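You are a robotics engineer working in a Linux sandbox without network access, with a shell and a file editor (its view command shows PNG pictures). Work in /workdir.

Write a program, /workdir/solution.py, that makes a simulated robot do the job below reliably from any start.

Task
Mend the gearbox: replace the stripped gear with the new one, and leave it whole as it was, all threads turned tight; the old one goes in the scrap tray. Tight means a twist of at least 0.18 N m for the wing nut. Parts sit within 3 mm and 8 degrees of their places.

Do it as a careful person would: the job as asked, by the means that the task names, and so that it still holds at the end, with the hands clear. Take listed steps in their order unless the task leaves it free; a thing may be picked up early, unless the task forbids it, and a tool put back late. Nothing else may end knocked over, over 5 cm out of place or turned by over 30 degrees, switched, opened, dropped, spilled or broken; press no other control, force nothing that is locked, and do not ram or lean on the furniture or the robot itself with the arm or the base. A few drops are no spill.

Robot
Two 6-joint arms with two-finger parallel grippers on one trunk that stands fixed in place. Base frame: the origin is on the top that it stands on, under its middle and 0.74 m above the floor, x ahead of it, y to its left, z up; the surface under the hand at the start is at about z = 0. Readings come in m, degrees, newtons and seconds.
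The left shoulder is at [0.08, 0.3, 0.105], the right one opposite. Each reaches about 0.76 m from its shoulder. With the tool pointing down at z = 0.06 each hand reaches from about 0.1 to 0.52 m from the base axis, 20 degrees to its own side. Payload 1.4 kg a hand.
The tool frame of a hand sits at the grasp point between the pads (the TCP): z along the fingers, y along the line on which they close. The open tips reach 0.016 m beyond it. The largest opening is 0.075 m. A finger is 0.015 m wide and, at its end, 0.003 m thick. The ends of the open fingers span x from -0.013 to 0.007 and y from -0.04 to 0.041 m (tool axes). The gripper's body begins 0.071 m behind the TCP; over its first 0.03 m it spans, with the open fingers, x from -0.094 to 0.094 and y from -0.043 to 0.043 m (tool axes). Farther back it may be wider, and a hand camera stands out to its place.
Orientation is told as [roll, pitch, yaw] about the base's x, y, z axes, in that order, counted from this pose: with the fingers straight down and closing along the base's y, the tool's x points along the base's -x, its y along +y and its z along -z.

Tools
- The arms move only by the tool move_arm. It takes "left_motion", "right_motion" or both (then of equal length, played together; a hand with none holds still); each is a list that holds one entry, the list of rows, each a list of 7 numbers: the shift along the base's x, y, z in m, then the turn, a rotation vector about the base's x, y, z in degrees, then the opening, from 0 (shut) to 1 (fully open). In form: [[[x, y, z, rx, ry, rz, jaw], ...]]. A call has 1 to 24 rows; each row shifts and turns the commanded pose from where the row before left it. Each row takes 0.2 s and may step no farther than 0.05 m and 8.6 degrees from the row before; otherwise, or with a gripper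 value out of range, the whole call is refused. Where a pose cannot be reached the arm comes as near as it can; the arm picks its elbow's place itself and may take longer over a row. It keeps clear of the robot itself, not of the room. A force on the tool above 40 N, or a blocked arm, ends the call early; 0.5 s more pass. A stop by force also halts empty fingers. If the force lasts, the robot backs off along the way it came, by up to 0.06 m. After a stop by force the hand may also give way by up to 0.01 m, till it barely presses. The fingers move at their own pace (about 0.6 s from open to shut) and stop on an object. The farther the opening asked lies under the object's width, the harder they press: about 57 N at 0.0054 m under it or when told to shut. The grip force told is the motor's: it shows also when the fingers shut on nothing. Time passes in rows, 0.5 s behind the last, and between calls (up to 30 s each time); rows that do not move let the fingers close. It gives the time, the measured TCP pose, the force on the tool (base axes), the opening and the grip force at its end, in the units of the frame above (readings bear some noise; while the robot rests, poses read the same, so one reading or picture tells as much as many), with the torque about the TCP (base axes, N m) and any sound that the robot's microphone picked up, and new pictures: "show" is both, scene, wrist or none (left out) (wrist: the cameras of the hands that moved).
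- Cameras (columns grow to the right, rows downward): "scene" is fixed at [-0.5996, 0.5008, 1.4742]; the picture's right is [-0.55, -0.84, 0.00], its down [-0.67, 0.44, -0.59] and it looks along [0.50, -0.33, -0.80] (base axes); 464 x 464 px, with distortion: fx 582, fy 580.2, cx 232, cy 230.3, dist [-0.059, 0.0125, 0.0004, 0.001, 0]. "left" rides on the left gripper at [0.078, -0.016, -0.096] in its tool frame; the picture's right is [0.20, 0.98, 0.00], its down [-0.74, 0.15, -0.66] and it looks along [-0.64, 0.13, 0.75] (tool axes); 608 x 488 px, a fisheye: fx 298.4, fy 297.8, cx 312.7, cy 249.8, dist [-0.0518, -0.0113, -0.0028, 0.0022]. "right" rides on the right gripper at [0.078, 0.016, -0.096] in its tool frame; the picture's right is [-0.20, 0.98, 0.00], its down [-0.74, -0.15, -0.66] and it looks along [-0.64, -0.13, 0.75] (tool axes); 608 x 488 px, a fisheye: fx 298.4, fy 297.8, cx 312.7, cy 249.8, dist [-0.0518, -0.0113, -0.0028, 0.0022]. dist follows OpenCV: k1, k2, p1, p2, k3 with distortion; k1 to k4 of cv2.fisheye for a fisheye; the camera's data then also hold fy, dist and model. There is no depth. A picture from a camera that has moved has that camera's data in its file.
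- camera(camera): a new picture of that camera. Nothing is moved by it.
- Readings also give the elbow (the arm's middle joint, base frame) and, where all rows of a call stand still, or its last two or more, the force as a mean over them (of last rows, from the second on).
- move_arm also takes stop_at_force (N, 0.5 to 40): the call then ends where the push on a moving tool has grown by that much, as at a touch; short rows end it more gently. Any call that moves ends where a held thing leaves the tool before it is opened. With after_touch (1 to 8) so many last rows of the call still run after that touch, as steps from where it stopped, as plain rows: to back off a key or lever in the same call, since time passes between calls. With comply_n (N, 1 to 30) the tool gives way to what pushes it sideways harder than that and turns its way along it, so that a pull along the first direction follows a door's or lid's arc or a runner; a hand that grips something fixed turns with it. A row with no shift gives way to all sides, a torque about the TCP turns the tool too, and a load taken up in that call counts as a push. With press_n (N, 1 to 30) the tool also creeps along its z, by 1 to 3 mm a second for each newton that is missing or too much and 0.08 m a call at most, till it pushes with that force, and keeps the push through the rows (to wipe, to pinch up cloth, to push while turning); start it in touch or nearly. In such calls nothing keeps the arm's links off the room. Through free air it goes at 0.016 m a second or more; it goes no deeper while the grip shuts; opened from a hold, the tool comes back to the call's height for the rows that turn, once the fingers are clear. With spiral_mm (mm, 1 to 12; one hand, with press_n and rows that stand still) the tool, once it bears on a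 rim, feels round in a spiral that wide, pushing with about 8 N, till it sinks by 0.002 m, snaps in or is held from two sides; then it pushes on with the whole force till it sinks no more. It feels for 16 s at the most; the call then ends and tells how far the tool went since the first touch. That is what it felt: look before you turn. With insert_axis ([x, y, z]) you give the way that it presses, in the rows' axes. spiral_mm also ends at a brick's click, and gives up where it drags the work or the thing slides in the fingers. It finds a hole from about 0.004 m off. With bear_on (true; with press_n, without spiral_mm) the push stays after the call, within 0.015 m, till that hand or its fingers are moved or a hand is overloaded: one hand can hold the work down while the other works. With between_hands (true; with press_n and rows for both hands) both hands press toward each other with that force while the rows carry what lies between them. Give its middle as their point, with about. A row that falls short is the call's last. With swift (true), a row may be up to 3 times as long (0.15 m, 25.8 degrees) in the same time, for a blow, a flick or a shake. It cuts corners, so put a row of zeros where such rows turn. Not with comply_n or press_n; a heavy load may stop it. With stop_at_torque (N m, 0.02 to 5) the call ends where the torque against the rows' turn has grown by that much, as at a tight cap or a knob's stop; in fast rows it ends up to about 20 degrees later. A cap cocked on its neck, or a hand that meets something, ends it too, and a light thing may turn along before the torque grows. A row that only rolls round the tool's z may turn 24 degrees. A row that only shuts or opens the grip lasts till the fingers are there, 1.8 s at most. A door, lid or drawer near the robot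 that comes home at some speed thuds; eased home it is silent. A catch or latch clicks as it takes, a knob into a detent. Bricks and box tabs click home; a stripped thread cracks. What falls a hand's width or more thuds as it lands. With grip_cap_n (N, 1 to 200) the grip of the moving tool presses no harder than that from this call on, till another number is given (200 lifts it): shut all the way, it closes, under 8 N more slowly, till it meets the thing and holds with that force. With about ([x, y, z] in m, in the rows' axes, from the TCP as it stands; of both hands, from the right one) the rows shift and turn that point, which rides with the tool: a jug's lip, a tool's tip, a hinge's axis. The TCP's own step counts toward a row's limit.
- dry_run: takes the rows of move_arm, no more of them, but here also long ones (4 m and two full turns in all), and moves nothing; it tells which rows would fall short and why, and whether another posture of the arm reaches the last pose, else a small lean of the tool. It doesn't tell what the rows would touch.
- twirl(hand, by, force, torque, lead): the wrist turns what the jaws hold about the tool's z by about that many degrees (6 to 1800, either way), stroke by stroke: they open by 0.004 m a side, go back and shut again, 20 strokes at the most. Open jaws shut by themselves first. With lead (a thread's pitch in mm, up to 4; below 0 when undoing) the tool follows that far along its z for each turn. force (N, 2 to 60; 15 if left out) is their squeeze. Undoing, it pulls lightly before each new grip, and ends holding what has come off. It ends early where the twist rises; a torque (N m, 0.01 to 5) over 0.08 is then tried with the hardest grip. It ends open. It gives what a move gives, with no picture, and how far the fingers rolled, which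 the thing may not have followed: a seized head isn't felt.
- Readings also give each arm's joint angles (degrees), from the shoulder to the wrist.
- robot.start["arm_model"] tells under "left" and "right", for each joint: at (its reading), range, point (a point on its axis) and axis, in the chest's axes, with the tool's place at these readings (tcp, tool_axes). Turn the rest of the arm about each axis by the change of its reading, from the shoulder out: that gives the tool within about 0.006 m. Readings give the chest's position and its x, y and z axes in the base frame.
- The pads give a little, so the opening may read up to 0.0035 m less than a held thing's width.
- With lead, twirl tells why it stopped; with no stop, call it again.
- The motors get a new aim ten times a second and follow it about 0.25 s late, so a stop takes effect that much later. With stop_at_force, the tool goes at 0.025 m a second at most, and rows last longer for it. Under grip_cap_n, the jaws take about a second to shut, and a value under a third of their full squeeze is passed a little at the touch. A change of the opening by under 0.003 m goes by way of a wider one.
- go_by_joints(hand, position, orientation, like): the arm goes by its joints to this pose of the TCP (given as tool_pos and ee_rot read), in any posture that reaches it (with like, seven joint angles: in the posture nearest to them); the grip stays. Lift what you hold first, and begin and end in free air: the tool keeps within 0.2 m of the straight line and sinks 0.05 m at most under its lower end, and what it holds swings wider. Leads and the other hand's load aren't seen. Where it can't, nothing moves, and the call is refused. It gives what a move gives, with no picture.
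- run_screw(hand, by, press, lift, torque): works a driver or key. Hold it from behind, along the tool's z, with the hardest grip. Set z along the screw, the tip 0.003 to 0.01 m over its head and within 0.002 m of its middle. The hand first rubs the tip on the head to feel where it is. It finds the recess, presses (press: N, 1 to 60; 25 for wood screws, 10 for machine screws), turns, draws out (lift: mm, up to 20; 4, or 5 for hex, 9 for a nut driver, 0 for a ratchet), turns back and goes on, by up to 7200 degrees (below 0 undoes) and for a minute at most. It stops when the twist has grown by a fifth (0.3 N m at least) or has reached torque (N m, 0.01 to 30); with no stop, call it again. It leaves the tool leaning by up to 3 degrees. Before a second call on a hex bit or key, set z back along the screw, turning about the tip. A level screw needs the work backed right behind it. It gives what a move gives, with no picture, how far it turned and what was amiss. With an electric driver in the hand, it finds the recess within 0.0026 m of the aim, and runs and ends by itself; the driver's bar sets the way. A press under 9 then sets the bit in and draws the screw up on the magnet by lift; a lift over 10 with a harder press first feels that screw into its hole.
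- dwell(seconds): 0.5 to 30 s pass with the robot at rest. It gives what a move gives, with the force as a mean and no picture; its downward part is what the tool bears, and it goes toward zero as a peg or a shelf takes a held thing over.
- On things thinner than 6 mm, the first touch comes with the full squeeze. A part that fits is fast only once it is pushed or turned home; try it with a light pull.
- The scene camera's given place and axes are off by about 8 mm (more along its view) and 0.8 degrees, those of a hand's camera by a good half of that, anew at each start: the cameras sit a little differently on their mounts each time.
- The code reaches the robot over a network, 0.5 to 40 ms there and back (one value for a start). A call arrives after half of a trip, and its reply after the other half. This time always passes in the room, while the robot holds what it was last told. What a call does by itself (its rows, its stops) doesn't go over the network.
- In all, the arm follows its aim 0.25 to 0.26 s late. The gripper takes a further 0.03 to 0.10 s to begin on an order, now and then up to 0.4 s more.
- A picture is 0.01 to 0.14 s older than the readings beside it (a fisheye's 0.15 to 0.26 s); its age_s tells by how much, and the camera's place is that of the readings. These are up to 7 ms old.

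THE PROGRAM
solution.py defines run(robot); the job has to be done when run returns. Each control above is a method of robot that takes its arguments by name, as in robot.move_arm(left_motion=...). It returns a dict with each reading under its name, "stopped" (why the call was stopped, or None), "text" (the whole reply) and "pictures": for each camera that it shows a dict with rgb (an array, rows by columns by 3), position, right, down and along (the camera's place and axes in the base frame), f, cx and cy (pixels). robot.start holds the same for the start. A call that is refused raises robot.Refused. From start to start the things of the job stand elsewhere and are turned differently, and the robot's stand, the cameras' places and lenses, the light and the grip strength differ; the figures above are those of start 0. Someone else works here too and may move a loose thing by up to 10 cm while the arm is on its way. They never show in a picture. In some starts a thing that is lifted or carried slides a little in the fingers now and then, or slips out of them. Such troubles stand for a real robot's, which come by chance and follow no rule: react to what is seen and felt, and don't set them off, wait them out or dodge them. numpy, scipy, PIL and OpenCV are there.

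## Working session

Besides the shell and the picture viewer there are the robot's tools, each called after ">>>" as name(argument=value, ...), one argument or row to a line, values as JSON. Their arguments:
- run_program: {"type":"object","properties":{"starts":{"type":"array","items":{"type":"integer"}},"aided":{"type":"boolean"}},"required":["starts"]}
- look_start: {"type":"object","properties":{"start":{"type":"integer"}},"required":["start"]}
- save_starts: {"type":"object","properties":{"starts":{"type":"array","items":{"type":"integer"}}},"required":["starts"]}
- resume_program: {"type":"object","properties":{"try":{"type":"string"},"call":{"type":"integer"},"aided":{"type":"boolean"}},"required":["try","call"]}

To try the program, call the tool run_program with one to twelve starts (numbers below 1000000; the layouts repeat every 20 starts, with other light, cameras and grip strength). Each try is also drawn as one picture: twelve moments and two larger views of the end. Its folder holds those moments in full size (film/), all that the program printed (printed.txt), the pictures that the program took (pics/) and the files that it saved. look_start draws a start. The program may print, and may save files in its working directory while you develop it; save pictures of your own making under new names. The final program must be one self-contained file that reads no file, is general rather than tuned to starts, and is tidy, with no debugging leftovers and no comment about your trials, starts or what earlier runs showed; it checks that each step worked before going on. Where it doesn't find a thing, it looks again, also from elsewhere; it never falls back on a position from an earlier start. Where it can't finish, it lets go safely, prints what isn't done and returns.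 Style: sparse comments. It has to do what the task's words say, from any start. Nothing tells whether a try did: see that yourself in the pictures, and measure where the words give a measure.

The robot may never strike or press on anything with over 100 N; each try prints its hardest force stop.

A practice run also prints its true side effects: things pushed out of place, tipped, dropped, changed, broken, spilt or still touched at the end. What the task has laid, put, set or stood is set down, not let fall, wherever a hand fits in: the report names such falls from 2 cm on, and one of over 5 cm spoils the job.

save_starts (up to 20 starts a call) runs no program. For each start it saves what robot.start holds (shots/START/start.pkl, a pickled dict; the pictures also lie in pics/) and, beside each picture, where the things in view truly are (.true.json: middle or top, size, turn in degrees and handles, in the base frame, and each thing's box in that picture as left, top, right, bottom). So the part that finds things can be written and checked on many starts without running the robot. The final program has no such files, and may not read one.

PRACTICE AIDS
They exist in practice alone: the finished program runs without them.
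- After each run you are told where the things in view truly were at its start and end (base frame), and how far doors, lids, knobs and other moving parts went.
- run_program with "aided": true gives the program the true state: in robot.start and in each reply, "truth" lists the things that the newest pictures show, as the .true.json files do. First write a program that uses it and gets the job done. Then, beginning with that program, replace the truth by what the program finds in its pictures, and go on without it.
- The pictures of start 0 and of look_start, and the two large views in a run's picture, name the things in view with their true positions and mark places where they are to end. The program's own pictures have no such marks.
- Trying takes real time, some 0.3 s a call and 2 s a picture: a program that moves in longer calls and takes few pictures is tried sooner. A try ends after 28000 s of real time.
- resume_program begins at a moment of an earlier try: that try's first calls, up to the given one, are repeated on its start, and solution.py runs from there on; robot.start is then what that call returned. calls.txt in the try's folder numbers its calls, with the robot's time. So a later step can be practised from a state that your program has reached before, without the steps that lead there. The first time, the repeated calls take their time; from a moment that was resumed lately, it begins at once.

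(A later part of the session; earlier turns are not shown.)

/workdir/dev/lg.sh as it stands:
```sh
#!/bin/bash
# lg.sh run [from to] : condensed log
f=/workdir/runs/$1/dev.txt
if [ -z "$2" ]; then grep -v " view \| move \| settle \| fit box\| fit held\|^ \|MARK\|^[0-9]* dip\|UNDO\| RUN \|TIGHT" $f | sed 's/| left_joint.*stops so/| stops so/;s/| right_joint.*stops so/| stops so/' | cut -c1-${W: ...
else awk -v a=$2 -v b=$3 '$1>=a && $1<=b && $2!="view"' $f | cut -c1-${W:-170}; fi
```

```bash
cd /workdir; wc -l src/*.py; cat src/f_job.py
```

```text
  155 src/a_geo.py
  232 src/b_see.py
  166 src/c_shapes.py
  176 src/d_find.py
  354 src/e_arm.py
  690 src/f_job.py
 1773 total
# ---------------------------------------------------------------- the job

TIGHT = .38
NUT_TILT, NUT_START = 12 * DEG, 48 * DEG
WORK_AREA = (-.33, .12), (-.56, .62)


def centred(hold):
    """A part's pose in the tool's frame as the flat pads make it: with its axis midway between them."""
    return frame(rot([-hold[1, 2], 0, 0]) @ hold[:3, :3], hold[:3, 3] * [1, 0, 1])


def inside(box, p):
    """How far a point lies inside a rectangle; below zero outside it."""
    (x0, x1), (y0, y1) = box
    return min(p[0] - x0, x1 - p[0], p[1] - y0, y1 - p[1])


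class Job:
    def __init__(self, robot):
        self.robot, self.arms, self.views, self.tray, self.kept_free = robot, {}, [], None, None
        self.cap, self.cover = Cap('cap', place(z=.092)), Cover('cover', place(z=.056))
        self.nuts = [Nut(f'{name} wing nut', place(*at, .0637)) for name, at in zip(('first', 'second'), STUDS)]
        self.bearing = Bearing('bearing', place(z=.069))
        self.old, self.new = Gear('stripped gear', place(z=.033)), Gear('new gear', place(z=.033))
        self.mounted, self.loose = [self.old, self.bearing, self.cover, *self.nuts, self.cap], []

    # looking

    def gearbox(self, but=None):
        parts = [part for part in self.mounted if part is not but]
        return Gearbox([part for part in parts if self.cover not in parts or not isinstance(part, (Gear, Bearing))])

    def look(self, arm, search=False):
        """Takes a picture; measures from it what the hand holds and where the hand is."""
        view, others = arm.snap(), []
        if arm.held:
            if not isinstance(arm.held, Nut):
                self.measure_hold(arm, view)
            others = [Placed(arm.held, inv(arm.mount) @ arm.hold)]
        view.located = arm.locate(view, self.gearbox(), others, search)
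        return view

    def measure_hold(self, arm, view):
        part, to_part = arm.held, adjoint(inv(arm.hold) @ frame(p=PAD))
        cov = to_part @ spread([.002, .0004, .002], [1, 4, 3]) @ to_part.T
        if not part.period:
            cov[5], cov[:, 5], cov[5, 5] = 0, 0, 1e-8
        C0 = inv(arm.mount) @ centred(arm.hold)
        others = [Placed(Shaft(), inv(view.T))]
        fit = max((Fit(view, part, C0, cov, others, s) for s in ((2, 1.2, 1.2), (8, 5, 3, 2, 1.2))), key=lambda f: f.score)
        dev_fit('held', view, fit, inv(C0) @ fit.C)  # dev
        if fit.score > .35:
            arm.hold = arm.mount @ fit.C

    def calibrate(self, arm):
        arm.measure_mount(self.robot.start['pictures'][arm.side])
        distance, toward = norm(arm.base), arm.bearing([0, 0])
        arm.move(arm.facing(arm.base + (arm.tool[:3, 3] - arm.base) * [.8, .8, 0] + .17 * UP, 12 * DEG))
        found = 0
        for short, turn, z, tilt, spin in [(.09, 0, .19, 15, 0), (.08, 10, .17, 10, -30), (.08, -10, .17, 10, 30), (.02, 0, .17, 22, 0)] * 2:
            p = arm.polar(min(distance - short, .38), toward + turn * DEG, z)
            arm.move(arm.leaning(arm.facing(p, tilt * DEG, spin * DEG)))
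            found += self.look(arm, search=not found).located
            if found == 4:
                return
        raise Trouble(f'the {arm.side} camera does not make out the gearbox')

    def aside(self, arm, r, degrees, z=0.):
        """The point at distance r from the arm's base, that many degrees to its own side."""
        return arm.polar(r, arm.outward * degrees * DEG + yaw_of(arm.world), z)

    def survey(self, arm):
        for r, degrees in ((.22, -50), (.26, -10), (.26, 30), (.24, 70)):
            p = self.aside(arm, r, degrees, .15)
            if inside(WORK_AREA, p) > 0:
                self.go(arm, arm.facing(p, 5 * DEG))
                self.views.append(self.look(arm))

    def seek(self, view, part, near, reach):
        """Updates a loose part's pose if the view shows it."""
        twins = [other.pose[:2, 3] for other in self.loose if other is not part and type(other) is type(part)]
        others = [Placed(self.gearbox(), inv(view.T))]
        if part.fallen:
            fit = refit(view, part, part.pose, others) if reach < .03 else find_fallen(view, part, near, reach, others, twins)
            dev_fit('fallen ' + part.name, view, fit, view.T @ fit.C)  # dev
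            if fit.score < .48 or fit.count < 60:
                return False
            part.pose = view.T @ fit.C
            near, reach = part.pose[:2, 3], .006
            if lean_of(part.pose) > 3 * DEG or part.pose[2, 3] > PLATE_TOP + .012:
                return True
            part.fallen = False
        fit = find_part(view, part, near, reach, others, twins)
        dev_fit(part.name, view, fit, view.T @ fit.C)  # dev
        if fit.score < (.36 if reach < .03 else .43) or fit.count < 50:
            return False
        T = view.T @ fit.C
        turn = wrap(yaw_of(T) - yaw_of(part.pose), part.period) if part.period else 0
        part.pose = place(*T[:3, 3], yaw_of(part.pose) + turn)
        return True

    def look_from(self, arm, p):
        self.go(arm, arm.leaning(arm.facing([*p[:2], max(p[2], self.floor(arm, p))])), opening=.075)
        return self.look(arm)

    def above(self, arm, part):
        near = part.pose[:2, 3]
        return arm.polar(np.clip(norm(near - arm.base[:2]), .16, .4), arm.bearing(near), .12)

    def search(self, arm, part):
        """Looks over the arm's side of the table, first where the part was last."""
        near = part.pose[:2, 3]
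        spots = [self.aside(arm, r, degrees, .15) for r, degrees in grid((.19, .29), np.arange(-50, 101, 30))]
        for p in [self.above(arm, part)] + sorted(spots, key=lambda p: norm(p[:2] - near)):
            if inside(WORK_AREA, p) > -.02:
                view = self.look_from(arm, p)
                if self.seek(view, part, near, .012):
                    return True
                if self.seek(view, part, p[:2], .12):
                    if part.fallen:
                        self.seek(self.look_from(arm, self.above(arm, part)), part, part.pose[:2, 3], .012)
                    return True
        return False

    def on_shaft(self, view, part):
        """The part's pose if the view shows it on its shaft or stud."""
        fit = find_on_shaft(view, part, [Placed(self.gearbox(but=part), inv(view.T))])
        dev_fit('shaft ' + part.name, view, fit, inv(part.seat) @ view.T @ fit.C)  # dev
        T = view.T @ fit.C
        if fit.score > .4 and fit.count > 40:
            return place(*part.seat[:2, 3], max(T[2, 3], part.seat[2, 3]), yaw_of(T))

    def spot_tray(self, view, near, reach):
        middle, score = find_tray(view, near, reach)
        dev_note('tray', middle, round(score, 2))  # dev
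        return middle if score > .2 else None

    # getting about

    def floor(self, arm, p):
        """The least height at which the TCP may travel over a point."""
        hang, radius = .016 + .02 * any(part.fallen for part in self.loose), .03
        if arm.held:
            carried, radius = arm.carried, arm.held.radius
            hang = arm.tool[2, 3] - carried[2, 3] + radius * np.sin(max(0, lean_of(carried) - 10 * DEG))
        away = min(norm(p[:2]), norm(p[:2] - [.07, -.14]) + .04) - .095 - radius
        return hang + np.clip(.134 - away, .05, .134)

    def route(self, arm, T, higher=0.):
        return arm.route(T, lambda p: self.floor(arm, p) + higher)

    def go(self, arm, T, **options):
        """Travels to a pose, clear of the gearbox, the other hand and what lies on the table."""
        for other in self.arms.values():
            if other is not arm and norm(other.tool[:2, 3] - T[:2, 3]) < .3:
                self.withdraw(other)
        for higher in (0, .03):
            if arm.adrift:
                arm.anchor()
            if arm.move(*self.route(arm, T, higher), step=.04, **options):
                return
        raise Trouble(f'the {arm.side} hand is held up on its way')

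    def withdraw(self, arm):
        self.go(arm, arm.facing(self.aside(arm, .24, 25, .15), 8 * DEG))

    def nearest(self, p):
        return min(self.arms.values(), key=lambda arm: norm(arm.base[:2] - p[:2]) - .01 * arm.outward)

    def obstacles(self, but):
        """What stands round the gearbox, as upright cylinders (x, y, radius, height)."""
        out = [(*arm.base[:2], .06, .16) for arm in self.arms.values()] + [(*self.pole, .07, 1.)]
        out += [(*part.pose[:2, 3], part.radius, part.pose[2, 3] + part.height) for part in self.loose if part is not but]
        return out + ([] if but is self.old else [(*self.tray, .105, .03)])

    def clearance(self, T, part):
        """How far the open hand stays from everything but the part and the bench; below zero if it would hit the bench."""
        X = apply(T, Fingers(part.opening).skin())
        if (X[:, 2] - bench_height(X)).min() < -.004:
            return -1.
        things = self.gearbox().solids + [Drum(r, 0, h, place(x, y)) for x, y, r, h in self.obstacles(part)]
        return min(thing.gap(X) for thing in things)

    def choose(self, arm, part, options):
        """Of (cost, pose) pairs, the cheapest pose that leaves the hand room and that the arm can get to."""
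        rated = [(cost, self.clearance(T, part), T) for cost, T in options
                 if abs(wrap(heading(T) - arm.bearing(T[:3, 3]))) < 110 * DEG and arm.room(raised(T, .005)) > 0]
        for _, clearance, T in sorted(rated, key=lambda option: option[0] - min(option[1], .02)):
            inward = frame(p=arm.base - arm.polar(.005, arm.bearing(T[:3, 3]), .003)) @ T
            with suppress(OutOfReach):
                if clearance > 0 and arm.passes([*self.route(arm, arm.leaning(raised(T, .04))), T, inward]):
                    return T

    def stance(self, arm, part):
        """The heading and the least tilt with which the arm can carry a part up and down the shaft."""
        if isinstance(part, Nut):
            return 90 * DEG, NUT_TILT
        yaw = 0. if part is self.cover else arm.bearing([0, 0])
        for tilt in np.arange(0, 36) * DEG:
            if arm.room(place(z=SHAFT_TOP + .014) @ part.grasp(yaw, tilt)) > (.5 + .4 * part.weight) * DEG:
                return yaw, tilt
        raise Trouble(f'the {arm.side} hand cannot reach the shaft')

    # taking and leaving

    def close_on(self, arm, part, T):
        arm.settle(T, .001, 3)
        arm.rest(opening=0)
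        if abs(arm.width - part.width) > .003:
            arm.grip(part.opening)
            return False
        self.take(arm, part)
        return True

    def take(self, arm, part):
        arm.held, arm.hold, part.fallen = part, centred(inv(arm.tool) @ part.pose), False
        self.move_to([], part)

    def move_to(self, group, part):
        for old in (self.mounted, self.loose):
            if part in old:
                old.remove(part)
        group.append(part)

    def let_go(self, arm, rise):
        part, arm.load = arm.held, 0.
        arm.rest()
        part.pose, arm.held = arm.carried, None
        arm.grip(part.opening)
        arm.move(arm.leaning(raised(arm.tool, rise)), step=.012, free=False)

    def take_off(self, arm, part):
        z = part.pose[2, 3]
        T = place(z=z) @ part.grasp(*self.stance(arm, part))
        self.go(arm, arm.leaning(raised(T, max(.035, .137 - z - part.tip))), opening=part.opening)
        self.look(arm)
        for _ in range(3):
            arm.move(T, step=.012)
            self.look(arm)
            if self.close_on(arm, part, T):
                break
            arm.move(arm.leaning(raised(T, .03)), step=.012)
        else:
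            raise Trouble(f'the fingers do not get hold of the {part.name}')
        self.look(arm)
        arm.load = part.weight
        self.draw_up(arm, raised(T, SHAFT_TOP - z))

    def draw_up(self, arm, T):
        """Lifts the held part past the pose T, where it leaves the shaft."""
        for extra in (.013, .018, .025):
            arm.move(arm.leaning(raised(T, extra)), step=.008, free=False)
            self.look(arm)
            if arm.carried[2, 3] > SHAFT_TOP + .006:
                return
        raise Trouble(f'the {arm.held.name} does not come off the shaft')

    def free_spots(self, arm, part):
        """Places on the table or the plate where the part can wait, the best first."""
        things = np.vstack([np.array(self.obstacles(part))[:, :3], FOOTPRINT])
        if self.kept_free is not None and part is not self.cover and self.cover in self.mounted:
            things = np.vstack([things, [*self.kept_free[:2], self.cover.radius]])
        spots = []
        for r, degrees in grid(np.arange(.18, .39, .02), np.arange(-60, 121, 5)):
            p = self.aside(arm, r, degrees)
            edge = inside(PLATE, p)
            p[2] = PLATE_TOP * (edge > 0)
            gap = min((np.hypot(*(things[:, :2] - p[:2]).T) - things[:, 2]).min(), abs(edge) + .015) - max(part.radius, .03)
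            if gap > .02 and inside(WORK_AREA, p) > 0 and WORK_AREA[0][0] + part.radius < p[0] < 0:
                spots.append((.5 * norm(p) - 2 * min(gap, .06) + abs(r - .29) + 3 * max(0, .22 - r) + 10 * p[2], p))
        return (p for _, p in sorted(spots, key=lambda spot: spot[0]) if self.is_clear(p, part.radius + .012))

    def is_clear(self, spot, radius):
        for view in sorted(self.views, key=lambda view: norm(view.T[:3, 3] + .2 * view.T[:3, 2] - spot))[:3]:
            edges = clutter(view, spot, radius)
            if edges is not None:
                return edges < .45
        return False

    def upright(self, arm, p, facing):
        """The tool's pose that has the held part stand upright at p, with the hand at about that heading."""
        T = place(*p) @ inv(arm.hold)
        return place(*p, wrap(facing - heading(T))) @ inv(arm.hold)

    def set_down(self, arm, p):
        part = arm.held
        T = self.choose(arm, part, [(.008 * abs(spin) ** 1.5, self.upright(arm, p, arm.bearing(p) + spin)) for spin in span(100, 20) * DEG])
        if T is None:
            return False
        self.go(arm, arm.leaning(raised(T, .025)))
        self.look(arm)
        arm.move(raised(self.upright(arm, p, heading(T)), -.005), step=.005, free=False)
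        if arm.carried[2, 3] > p[2] + .012:
            return False
        self.let_go(arm, .05)
        self.loose.append(part)
        self.seek(self.look(arm), part, p, .015)
        return True

    def park(self, arm):
        if not any(self.set_down(arm, spot) for spot in self.free_spots(arm, arm.held)):
            raise Trouble(f'there is no room for the {arm.held.name}')

    def scrap(self, arm):
        moved = False
        for _ in range(4):
            self.go(arm, arm.leaning(self.upright(arm, [*self.tray, .08], arm.bearing(self.tray))))
            view = self.look(arm)
            for solid in arm.held.solids:
                rims = np.vstack([circle(solid.r, z, step=.02)[0] for z in (solid.z0, solid.z1)])
< truncated lines 319-397 >
...t[:2, 3]) < .18:
            view = self.look_from(arm, part.seat[:3, 3])
            pose = self.on_shaft(view, part)
            if pose is None:
                self.seek(view, part, part.seat[:2, 3], .14)
            else:
                part.pose, part.fallen = pose, False
                self.move_to(self.mounted, part)

    # putting together

    def over_seat(self, arm, facing, z):
        """The tool's pose that has the held part in line with its seat, its underside at height z."""
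        part = arm.held
        turn = wrap(facing - heading(part.seat @ inv(arm.hold)))
        if part.period and not isinstance(part, Nut):
            turn -= wrap(turn, part.period)
        return place(*part.seat[:2, 3], z, turn) @ inv(arm.hold)

    def enter(self, arm, facing):
        """Threads the held part's bore over the end of the shaft."""
        self.go(arm, arm.leaning(self.over_seat(arm, facing, SHAFT_TOP + .013)))
        self.look(arm)
        for dx, dy in [(0, 0), (0, 0), (1, 0), (-1, 0), (0, 1), (0, -1), (2, 0), (-2, 0)]:
            arm.move(arm.leaning(self.over_seat(arm, facing, SHAFT_TOP + .006)), step=.006)
            self.look(arm)
            arm.dip(frame(p=rot([0, 0, facing]) @ [.0012 * dx, .0012 * dy, 0]) @ self.over_seat(arm, facing, SHAFT_TOP), .004, .01)
            self.look(arm)
            dev_note('ENTER', arm.held.name, (log(arm.carried) * [1e3, 1e3, 1e3, 57.3, 57.3, 57.3]).round(1))  # dev
            if arm.carried[2, 3] < SHAFT_TOP - .004:
                return norm(arm.carried[:2, 3]) < .008
        return False

    def snap_home(self, arm, T, press):
        """Pushes the cap onto its catch and tries it with a light pull."""
        for force in (press, -3):
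            arm.move(T, step=.005, free=False, press=force)
        self.look(arm)
        dev_note('SNAP', (log(arm.carried) * [1e3, 1e3, 1e3, 57.3, 57.3, 57.3]).round(1), arm.reply[arm.side + '_force'], tr('spline cap'))  # dev
        return arm.carried[2, 3] < self.cap.seat[2, 3] + .002

    def push_home(self, arm, facing):
        """Slides the held part down the shaft, rocking it where teeth or studs are in the way."""
        part, z = arm.held, arm.held.seat[2, 3]
        if part.period:
            arm.move(self.over_seat(arm, facing, z + .028), step=.006, free=False)
            self.look(arm)
            arm.settle(self.over_seat(arm, facing, z + .028), .001, 2)
        for wiggle in (0, 2, 4, 8, 16, 32):
            T = self.over_seat(arm, facing, z)
            if wiggle:
                turns = [place(yaw=s * wiggle * DEG) @ raised(T, max(0, -arm.error(T)[2] - .004)) for s in (1, -1, 0)]
                arm.move(*turns, step=.006, free=False, press=3)
            arm.move(T, step=.005, free=False, press=6 + wiggle / 2)
            self.look(arm)
            dev_note('SEAT', part.name, (log(arm.carried) * [1e3, 1e3, 1e3, 57.3, 57.3, 57.3]).round(1), arm.reply[arm.side + '_force'], tr(part.name))  # dev
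            if arm.carried[2, 3] < z + .0022 if part is not self.cap else self.snap_home(arm, T, 14 + wiggle / 2):
                return True
        return False

    def put_on(self, arm):
        part = arm.held
        facing, z = self.stance(arm, part)[0], part.seat[2, 3]
        try:
            home = self.enter(arm, facing) and self.push_home(arm, facing)
        except OutOfReach:
            home = False
        if not home:
            self.draw_up(arm, raised(arm.tool, SHAFT_TOP - arm.carried[2, 3]))
            raise Misfit(f'the {part.name} does not go home')
        self.let_go(arm, .14 - z - part.tip)
        part.pose = part.seat
        self.mounted.append(part)
        seen = self.on_shaft(self.look(arm), part)
        if seen is None:
            raise Lost(f'the {part.name} is not to be seen on the shaft')
        if seen[2, 3] > z + .005:
            part.pose = seen
            raise Misfit(f'the {part.name} does not stay home')

    # wing nuts

    def spin(self, arm, nut):
        """The hand's heading, counted from the line from the arm's base to the nut's stud."""
        return wrap(heading(arm.tool) - arm.bearing(nut.seat[:3, 3]))

    def at_nut(self, arm, nut, spin, z):
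        """The tool's pose for a nut whose underside is at height z."""
        facing = arm.bearing(nut.seat[:3, 3]) + spin
        if arm.held:
            return self.over_seat(arm, facing, z)
        return place(*nut.seat[:2, 3], max(z, nut.seat[2, 3] + .0015)) @ nut.grasp(facing, NUT_TILT)

    def along_wings(self, arm, nut, middle):
        """The spin, within a quarter turn of middle, that has the wings between the pads."""
        return wrap(find_turn(self.look(arm), nut) + 90 * DEG - arm.bearing(nut.seat[:3, 3]) - middle, np.pi) + middle

    def swing(self, arm, nut, spin, z, step=23, then=(), hold=1, **options):
        """Turns the hand about the nut's stud, step degrees to a row."""
        start = self.spin(arm, nut)
        spins = np.linspace(start, spin, int(abs(spin - start) / (step * DEG)) + 2)[1:]
        return arm.move(*[self.at_nut(arm, nut, s, z) for s in spins], *then, step=1, hold=hold, swift=step > 8.5, **options)

    def regrip(self, arm, nut, spin, z):
        """Opens the fingers, swings them round well above the cover and takes the nut again."""
        nut.pose = place(*nut.seat[:2, 3], z)
        arm.rest()
        for within in (.002, .001, .001, .001, .001):
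            T = self.at_nut(arm, nut, spin, z)
            self.swing(arm, nut, spin, max(z, nut.seat[2, 3] + .007), then=[T], opening=.05)
            if norm(arm.error(T)[:3]) > 1.5 * within:
                arm.settle(T, within, 3)
            arm.rest(opening=0)
            if abs(arm.width - nut.width) < .003:
                return
            dev_note('MISS', arm.width, (arm.error(T)[:3] * 1e3).round(1))  # dev
            z += .0015 * np.sign(arm.width - nut.width)
            arm.grip(.05)
            spin = self.along_wings(arm, nut, np.clip(spin, -15 * DEG, 15 * DEG))
        raise Trouble(f'the fingers do not get hold of the {nut.name}')

    def comes_free(self, arm, low):
        """Tries with a light pull whether the nut in the fingers, held at height low before, is off its thread."""
        arm.move(raised(arm.tool, .008), step=.003, free=False)
        dev_note('PULL', round((arm.tool[2, 3] - low) * 1000, 1), arm.reply[arm.side + '_force'], tr('wing nut'))  # dev
        return arm.tool[2, 3] > low + .0045

    def unscrew(self, arm, nut):
        z = nut.pose[2, 3]
        self.go(arm, arm.leaning(self.at_nut(arm, nut, 0, z + .04)), opening=.06)
        spin = self.along_wings(arm, nut, -15 * DEG)
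        arm.move(self.at_nut(arm, nut, 0, z + .006), step=.008)
        self.look(arm)
        for stroke in range(24):
            self.regrip(arm, nut, spin, z)
            low, hold = arm.tool[2, 3], inv(arm.tool) @ place(*nut.seat[:2, 3], z, heading(arm.tool) + 90 * DEG)
            self.swing(arm, nut, 90 * DEG, z + .009, free=False)
            dev_note('UNDO', stroke, arm.width, round((arm.tool[2, 3] - low) * 1000, 1), arm.reply[arm.side + '_force'], tr('wing nut'))  # dev
            if arm.tool[2, 3] > low + .002 and self.comes_free(arm, low + .001):
                nut.pose = arm.tool @ hold
                self.take(arm, nut)
                arm.move(arm.leaning(raised(arm.tool, .02)), step=.008, free=False)
                return
            z, spin = min(z + .0005, STUD_TOP), -90 * DEG
        raise Trouble(f'the {nut.name} does not come off')

    def start_thread(self, arm):
        """Sets the held nut on its stud and turns it until a light pull shows that it has caught."""
        nut = arm.held
        spin = np.clip(wrap(NUT_START - arm.bearing(nut.seat[:3, 3]) - 45 * DEG, np.pi) + 45 * DEG, -10 * DEG, 95 * DEG)
        for shift in (0, .002, -.002, 0, .004, -.004):
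            self.go(arm, arm.leaning(self.at_nut(arm, nut, spin, STUD_TOP + .015)))
            self.measure_hold(arm, self.look(arm))
            hold, arm.hold = arm.hold, frame(p=[shift, 0, 0]) @ arm.hold
            arm.move(self.at_nut(arm, nut, spin, STUD_TOP + .008), step=.006)
            self.look(arm)
            arm.dip(self.at_nut(arm, nut, spin, STUD_TOP), .004, .005, .0008)
            self.swing(arm, nut, -90 * DEG, STUD_TOP - .002, 8, press=3, free=False, stop_at_torque=.25)
            if not self.comes_free(arm, arm.tool[2, 3] - .001):
                return
            arm.hold = hold
        arm.move(arm.leaning(raised(arm.tool, .02)), step=.008, free=False)
        raise Misfit(f'the {nut.name} does not catch the thread')

    def tighten(self, arm, nut, z, idle):
        """Turns on in small steps till the twist is enough, or the wrist is at its end."""
        for spin in np.arange(self.spin(arm, nut) - 4 * DEG, -106 * DEG, -4 * DEG):
            arm.move(self.at_nut(arm, nut, spin, z), step=1, hold=1, free=False)
            twist = arm.reply[arm.side + '_moment'][2] - idle
            dev_note('TIGHT', round(twist, 2), np.degrees(arm.q_aim - arm.q)[5].round(1), round(self.spin(arm, nut) / DEG), tr('wing nut'))  # dev
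            if twist > TIGHT:
                return True
        return False

    def screw_on(self, arm):
        nut = arm.held
        self.start_thread(arm)
        arm.held, nut.pose = None, nut.seat
        self.mounted.append(nut)
        z, idle, snug = STUD_TOP - .0005, [], False
        for stroke in range(24):
            self.regrip(arm, nut, min(self.spin(arm, nut) + np.pi, 95 * DEG), z)
            z = max(z - .0005, nut.seat[2, 3])
            free = not snug and self.swing(arm, nut, -90 * DEG, z, 8, hold=0, free=False, stop_at_torque=.1)
            twist, usual = arm.reply[arm.side + '_moment'][2], np.median(idle) if len(idle) > 2 else .1
            dev_note('RUN', stroke, free, twist, arm.width, round(self.spin(arm, nut) / DEG), tr('wing nut'))  # dev
            if free and twist < usual + .1:
                idle.append(twist)
            elif self.tighten(arm, nut, z, usual):
                break
            else:
                snug = arm.reply[arm.side + '_moment'][2] > usual + .1
        else:
            raise Trouble(f'the {nut.name} does not get tight')
        arm.rest()
        arm.grip(.05)
        arm.move(arm.leaning(raised(arm.tool, .04)), step=.01, free=False)
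        self.on_shaft(self.look(arm), nut)  # dev
        if stroke < 8:
            raise Misfit(f'the {nut.name} jams before it is down')
        nut.pose = nut.seat

    # the whole job

    def begin(self):
        picture = self.robot.start['pictures']['scene']
        for _ in range(3):
            base = find_gearbox(View(picture), self.gearbox())
            if base is not None:
                break
            picture = self.robot.camera(camera='scene')['pictures']['scene']
        else:
            raise Trouble('the gearbox is not to be seen')
        self.pole = inv(base)[:2, 3]
        arms = [Arm(self.robot, side, base) for side in ('right', 'left')]
        for arm in arms:
            self.arms[arm.side] = arm
            self.calibrate(arm)
            self.survey(arm)
        ahead = [(view, view.T[:2, 3] + .12 * view.T[:2, 2] / norm(view.T[:2, 2])) for view in self.views]
        self.tray, score = max((find_tray(view, near, .14) for view, near in ahead), key=lambda found: found[1])
        dev_note('tray', self.tray, score)  # dev
        if score < .2:
            raise Trouble('the scrap tray is not to be seen')
        if not (any(self.seek(view, self.new, near, .15) for view, near in ahead[::-1]) or any(self.search(arm, self.new) for arm in arms[::-1])):
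            raise Trouble('the new gear is not to be seen')
        self.loose.append(self.new)
        self.kept_free = next(self.free_spots(self.nearest([0, 0]), self.cover), None)

    def handle(self, part, leave):
        """Takes the part from where it is and hands it to leave; after a slip or a misfit it is taken again."""
        arm = own = self.nearest(self.tray if part is self.old else part.pose[:2, 3] if part is self.new else part.seat[:2, 3])
        for _ in range(6):
            try:
                if arm.held:
                    self.park(arm)
                if part not in self.mounted:
                    self.fetch(arm, part, anyhow=leave == self.park)
                elif isinstance(part, Nut):
                    self.unscrew(arm, part)
                else:
                    self.take_off(arm, part)
                if arm is own or not (part is self.old or isinstance(part, Nut)):
                    return leave(arm)
                self.park(arm)
                arm = own
            except Lost as trouble:
                dev_note('LOST', part.name, arm.tool[:3, 3], arm.reply['text'][-300:]), dev_mark('lost', self)  # dev
                last = trouble
                self.recover(arm, part)
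            except Elsewhere as trouble:
                dev_note('ELSEWHERE', trouble)  # dev
                last, arm = trouble, next(other for other in self.arms.values() if other is not arm)
            except Misfit as trouble:
                dev_note('MISFIT', trouble), dev_mark('misfit', self)  # dev
                last = trouble
        raise last

    def steps(self):
        for part in (self.cap, *self.nuts, self.cover, self.bearing):
            yield f'take off the {part.name}', part, self.park
        yield 'scrap the stripped gear', self.old, self.scrap
        for part in (self.new, self.bearing, self.cover, *self.nuts[::-1], self.cap):
            yield f'fit the {part.name}', part, self.screw_on if isinstance(part, Nut) else self.put_on

    def put_by(self, arm):
        """Parks what the hand holds, unless it is on the gearbox."""
        if arm.held and (norm((arm.carried - arm.held.seat)[:2, 3]) > .01 or arm.carried[2, 3] > SHAFT_TOP):
            self.park(arm)

    def lower(self, arm):
        """Lets what the hand holds down onto whatever is below it."""
        if arm.held:
            arm.move(raised(arm.tool, -arm.carried[2, 3]), step=.005, free=False, stop_at_force=10)

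    def release(self, arm):
        arm.held, arm.load = None, 0.
        arm.rest(opening=max(arm.width + .015, .05))

    def stand_down(self):
        """Puts down what the hands still hold and takes them clear."""
        for arm in self.arms.values():
            for act in (self.put_by, self.lower, self.release, self.withdraw):
                try:
                    act(arm)
                except (Trouble, self.robot.Refused) as trouble:
                    print(f'While clearing the {arm.side} hand: {trouble}.')


def run(robot):
    job = Job(robot)
    steps = list(job.steps())
    try:
        job.begin()
        while steps:
            job.handle(*steps[0][1:])
            steps.pop(0)
        print('The gearbox is mended.')
    except (Trouble, robot.Refused) as trouble:
        print(f'Stopped: {trouble}. Not done: {", ".join(step[0] for step in steps)}.')
    job.stand_down()
```

```bash
cd /workdir; sed -n 315,400p src/f_job.py
```

```text
                continue
            there = norm(seen - self.tray) < .025
            if moved or not there:
                self.tray, moved = seen, True
            if there and self.set_down(arm, np.r_[self.tray, .004]):
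                return
        raise Trouble('the stripped gear does not go into the tray')

    def best_grasp(self, arm, part, yaw, tilt):
        options = []
        for turn in np.arange(0, 2 * np.pi - 1e-6, part.period or 15 * DEG):
            T = part.pose @ part.grasp(yaw + turn, tilt)
            options.append((.004 * abs(wrap(heading(T) - arm.bearing(T[:3, 3]))) if part.period else .04 * abs(wrap(turn)), T))
        return self.choose(arm, part, options)

    def any_grasp(self, arm, part, yaw):
        """A grasp, with the fingers closing about level, that is good enough to move the part."""
        options = []
        for turn, tilt, shallower in grid(np.arange(0, 2 * np.pi - 1e-6, part.grasps_apart), span(45, 15) * DEG, (0, .002, .004)):
            T = part.pose @ raised(part.grasp(yaw + turn, tilt), shallower)
            spin, lean = wrap(heading(T) - arm.bearing(T[:3, 3])), np.pi - lean_of(T)
            if abs(T[2, 1]) < .37 and lean < 50 * DEG:
                options.append((.05 * abs(T[2, 1]) + .01 * lean + .012 * abs(tilt - .1) + .004 * abs(spin) + 1.5 * shallower, T))
        return self.choose(arm, part, options)

    def reach_down(self, arm, part, T):
        """Brings the open fingers round a loose part; before a low grasp they feel where the table is."""
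        if not arm.move(raised(T, .003), step=.01):
            return False
        if part.tip < .004 and not part.fallen:
            arm.move(raised(T, -.008), step=.004, free=False, press=2)
            arm.rest(arm.CALM)
            arm.touch(bench_height(part.pose[:3, 3]))
        return True

    def pick_up(self, arm, part, T):
        """Takes a loose part at about the grasp T; False if it is not where it was or the fingers miss it."""
        grasp, was = inv(part.pose) @ T, part.pose
        self.go(arm, arm.leaning(raised(T, .04)), opening=part.opening)
        if not self.seek(self.look(arm), part, was[:2, 3], .012) or abs(wrap(yaw_of(part.pose) - yaw_of(was))) > 15 * DEG:
            return False
        if not (self.reach_down(arm, part, part.pose @ grasp) and self.seek(self.look(arm), part, part.pose[:2, 3], .006)
                and self.close_on(arm, part, part.pose @ grasp)):
            arm.move(arm.leaning(raised(arm.tool, .05)), step=.012)
            return False
        self.look(arm)
        arm.load = part.weight
        arm.move(arm.leaning(raised(arm.tool, .035)), step=.01, free=False)
        return True

    def fetch(self, arm, part, anyhow=False):
        """Picks a loose part up, anyhow or held the way it has to be for the gearbox; for that it may first be set down anew."""
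        yaw, tilt = self.stance(arm, part)
        for _ in range(6):
            if not self.search(arm, part):
                raise Elsewhere(f'the {part.name} is not to be seen')
            fitting = None if part.fallen else self.best_grasp(arm, part, yaw, tilt)
            T = self.any_grasp(arm, part, yaw) if fitting is None else fitting
            if T is None:
                raise Elsewhere(f'the {part.name} is out of reach')
            grasp = inv(part.pose) @ T
            dev_note('GRASP', fitting is not None, (log(grasp @ frame(DOWN)) * [1e3, 1e3, 1e3, 57.3, 57.3, 57.3]).round(0), 'lean', round(180 - lean_of(T) / DEG), 'clear', round(self.clearance(T, part) * 1e3))  # dev
            if self.pick_up(arm, part, T):
                dev_note('HELD', round(lean_of(grasp @ arm.hold) / DEG, 1))  # dev
                if anyhow or T is fitting and lean_of(grasp @ arm.hold) < 7 * DEG:
                    return
                self.park(arm)
        raise Trouble(f'the fingers do not get hold of the {part.name}')

    def recover(self, arm, part):
        """Finds out whether a part that has got away is on its shaft or stud; if not, it counts as fallen."""
        at, arm.held, arm.load = arm.carried if arm.held else part.seat, None, 0.
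        arm.grip(part.opening)
        part.pose, part.fallen = place(*at[:2, 3], 0, yaw_of(at)), not isinstance(part, Nut)
        self.move_to(self.loose, part)
        if norm(at[:2, 3] - part.seat[:2, 3]) < .18:
            view = self.look_from(arm, part.seat[:3, 3])
            pose = self.on_shaft(view, part)
            if pose is None:
                self.seek(view, part, part.seat[:2, 3], .14)
            else:
                part.pose, part.fallen = pose, False
                self.move_to(self.mounted, part)

    # putting together
```

```bash
cd /workdir; W=230 dev/lg.sh 033_start133 345 384; cat runs/033_start133/printed.txt
```

```text
347 move 6 [0.02 0.74 0.15 0.31 0.04 0.03] [-0.7  0.8 -5.7  1.   0.8  0. ] [-4.2, 3.9, -3.6] 
348 fit box 0.66 741 [ 0.78  0.48 -0.01 -0.06 -0.03  0.05]
348 fit shaft cover 0.63 351 [ 0.75  0.49 -0.18 -0.08  0.36 -0.05]
348 MARK s9
348 STEP 9 fit the second wing nut 549.3
349 move 10 [ 0.36 -0.22  0.02 -0.01 -0.25  0.33] [ 2.7  2.8  1.1  0.  -0.4  0.1] [-3.5, 2.9, -2.3] 
350 fit box 0.0 0 [-0.  0. -0.  0.  0.  0.]
350 fit second wing nut 0.51 179 [ -27.75 -520.81   -0.08    0.07    0.07   10.18]
351 GRASP True [  0.   3.  19.  -9.  -9. -90.] lean 12 clear 31
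352 move 8 [-0.24  0.03 -0.25  0.42  0.25 -0.01] [-2.3 -1.5  0.9 -0.   0.4 -0.4] [3.4, -3.3, -0.4] 
353 fit box 0.0 0 [-0. -0. -0.  0.  0.  0.]
353 fit second wing nut 0.66 165 [ -26.39 -522.7    -0.76    0.04    0.15   29.06]
354 move 8 [ 0.02  0.04 -0.05 -0.27 -0.    0.3 ] [ 1.4 -0.7 -0.2 -0.2 -0.2 -0.3] [-4.0, 3.4, -2.7] 
355 fit box 0.0 0 [-0.  0. -0.  0.  0.  0.]
355 fit second wing nut 0.53 179 [ -27.36 -520.73    0.64    0.06   -0.      9.55]
356 GRASP True [  0.   3.  19.  -9.  -9. -90.] lean 12 clear 31
357 move 8 [0.1  0.12 0.01 0.18 0.08 0.09] [-0.3  1.1 -0.7  0.2  0.3  0. ] [3.0, -4.1, 1.0] 
358 fit box 0.0 0 [-0. -0. -0.  0.  0.  0.]
358 fit second wing nut 0.66 166 [ -26.85 -522.27   -0.52   -0.07    0.27   28.82]
359 move 8 [-0.01 -0.17  0.19  0.01  0.17 -0.15] [-1.2  0.1  0.2 -0.1  0.2  0.2] [-3.1, 3.2, -2.1] 
360 fit box 0.0 0 [-0. -0. -0.  0.  0.  0.]
360 fit second wing nut 0.56 183 [ -27.56 -520.42    0.21    0.06   -0.18   13.19]
361 GRASP True [  0.   3.  19.  -9.  -9. -90.] lean 12 clear 31
362 move 6 [ 0.03 -0.29 -0.01  0.28  0.01  0.17] [-0.4  0.9  1.6 -0.  -0.  -0.2] [3.7, -4.1, 0.0] 
363 fit box 0.0 0 [-0. -0. -0.  0.  0.  0.]
363 fit second wing nut 0.58 166 [ -26.72 -522.48   -0.1    -0.04    0.15   29.19]
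364 move 6 [-0.2   0.18 -0.26 -0.11  0.01 -0.18] [-0.  -2.4 -0.1 -0.2 -0.1 -0.1] [-3.1, 3.7, -2.2] 
365 fit box 0.0 0 [-0.  0. -0.  0.  0.  0.]
365 fit second wing nut 0.49 179 [ -27.17 -519.89    0.19   -0.05    0.04   44.53]
366 GRASP True [  0.   3.  19.  -9.  -9. -90.] lean 12 clear 38
367 move 4 [ 0.12 -0.03 -0.05  0.13 -0.22  0.02] [ 0.9  1.4  0.4  0.2 -0.1  0.2] [3.3, -4.1, 0.5] 
368 fit box 0.0 0 [-0. -0. -0.  0.  0.  0.]
368 fit second wing nut 0.52 174 [ -26.2  -522.2    -0.3    -0.01   -0.05   16.17]
369 move 4 [-0.16  0.11 -0.12 -0.15  0.29 -0.12] [-0.7 -2.5 -0.3 -0.4  0.1 -0.1] [-3.3, 3.9, -2.3] 
370 fit box 0.0 0 [-0.  0. -0.  0.  0.  0.]
370 fit second wing nut 0.51 179 [ -27.71 -520.59   -0.01   -0.06   -0.02   44.68]
371 GRASP True [  0.   3.  19.  -9.  -9. -90.] lean 12 clear 38
372 move 4 [ 0.11 -0.33  0.57 -0.29 -0.15  0.24] [-0.1  2.2 -0.8  0.1 -0.2 -0.1] [4.2, -3.0, 1.3] 
373 fit box 0.0 0 [ 0. -0. -0.  0.  0.  0.]
373 fit second wing nut 0.58 182 [ -25.91 -522.44   -0.78   -0.05    0.01   27.83]
374 move 4 [-0.15  0.09  0.1  -0.2   0.08 -0.26] [-0.8 -1.5 -1.  -0.1  0.1  0.1] [-3.7, 4.6, -3.0] 
375 fit box 0.0 0 [-0.  0. -0.  0.  0.  0.]
375 fit second wing nut 0.48 179 [ -27.52 -520.29    0.03   -0.04    0.11   46.96]
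376 GRASP True [  0.   3.  19.  -9.  -9. -90.] lean 12 clear 38
377 move 4 [ 0.24 -0.01 -0.45  0.62  0.01  0.2 ] [1.1 1.6 2.1 0.2 0.1 0.1] [2.6, -3.8, 0.6] 
378 fit box 0.0 0 [-0. -0. -0.  0.  0.  0.]
378 fit second wing nut 0.58 180 [ -25.75 -521.93   -0.07   -0.04    0.15   29.81]
378 FAIL the fingers do not get hold of the second wing nut Traceback (most recent call last):
378 MARK fail
382 move 7 [ 0.05  0.05 -0.05  0.4  -0.1  -0.1 ] [-1.3  1.1  0.   0.2  0.4  0.2] [0.3, -1.1, -1.9] 
384 move 17 [ 0.52 -0.39  1.71 -0.53 -0.1   0.17] [-2.3 -5.5 -5.7 -0.5  0.6 -0.6] [4.3, 0.5, 2.1] 
384 real 1489 sim 601.7
FAIL the fingers do not get hold of the second wing nut
```

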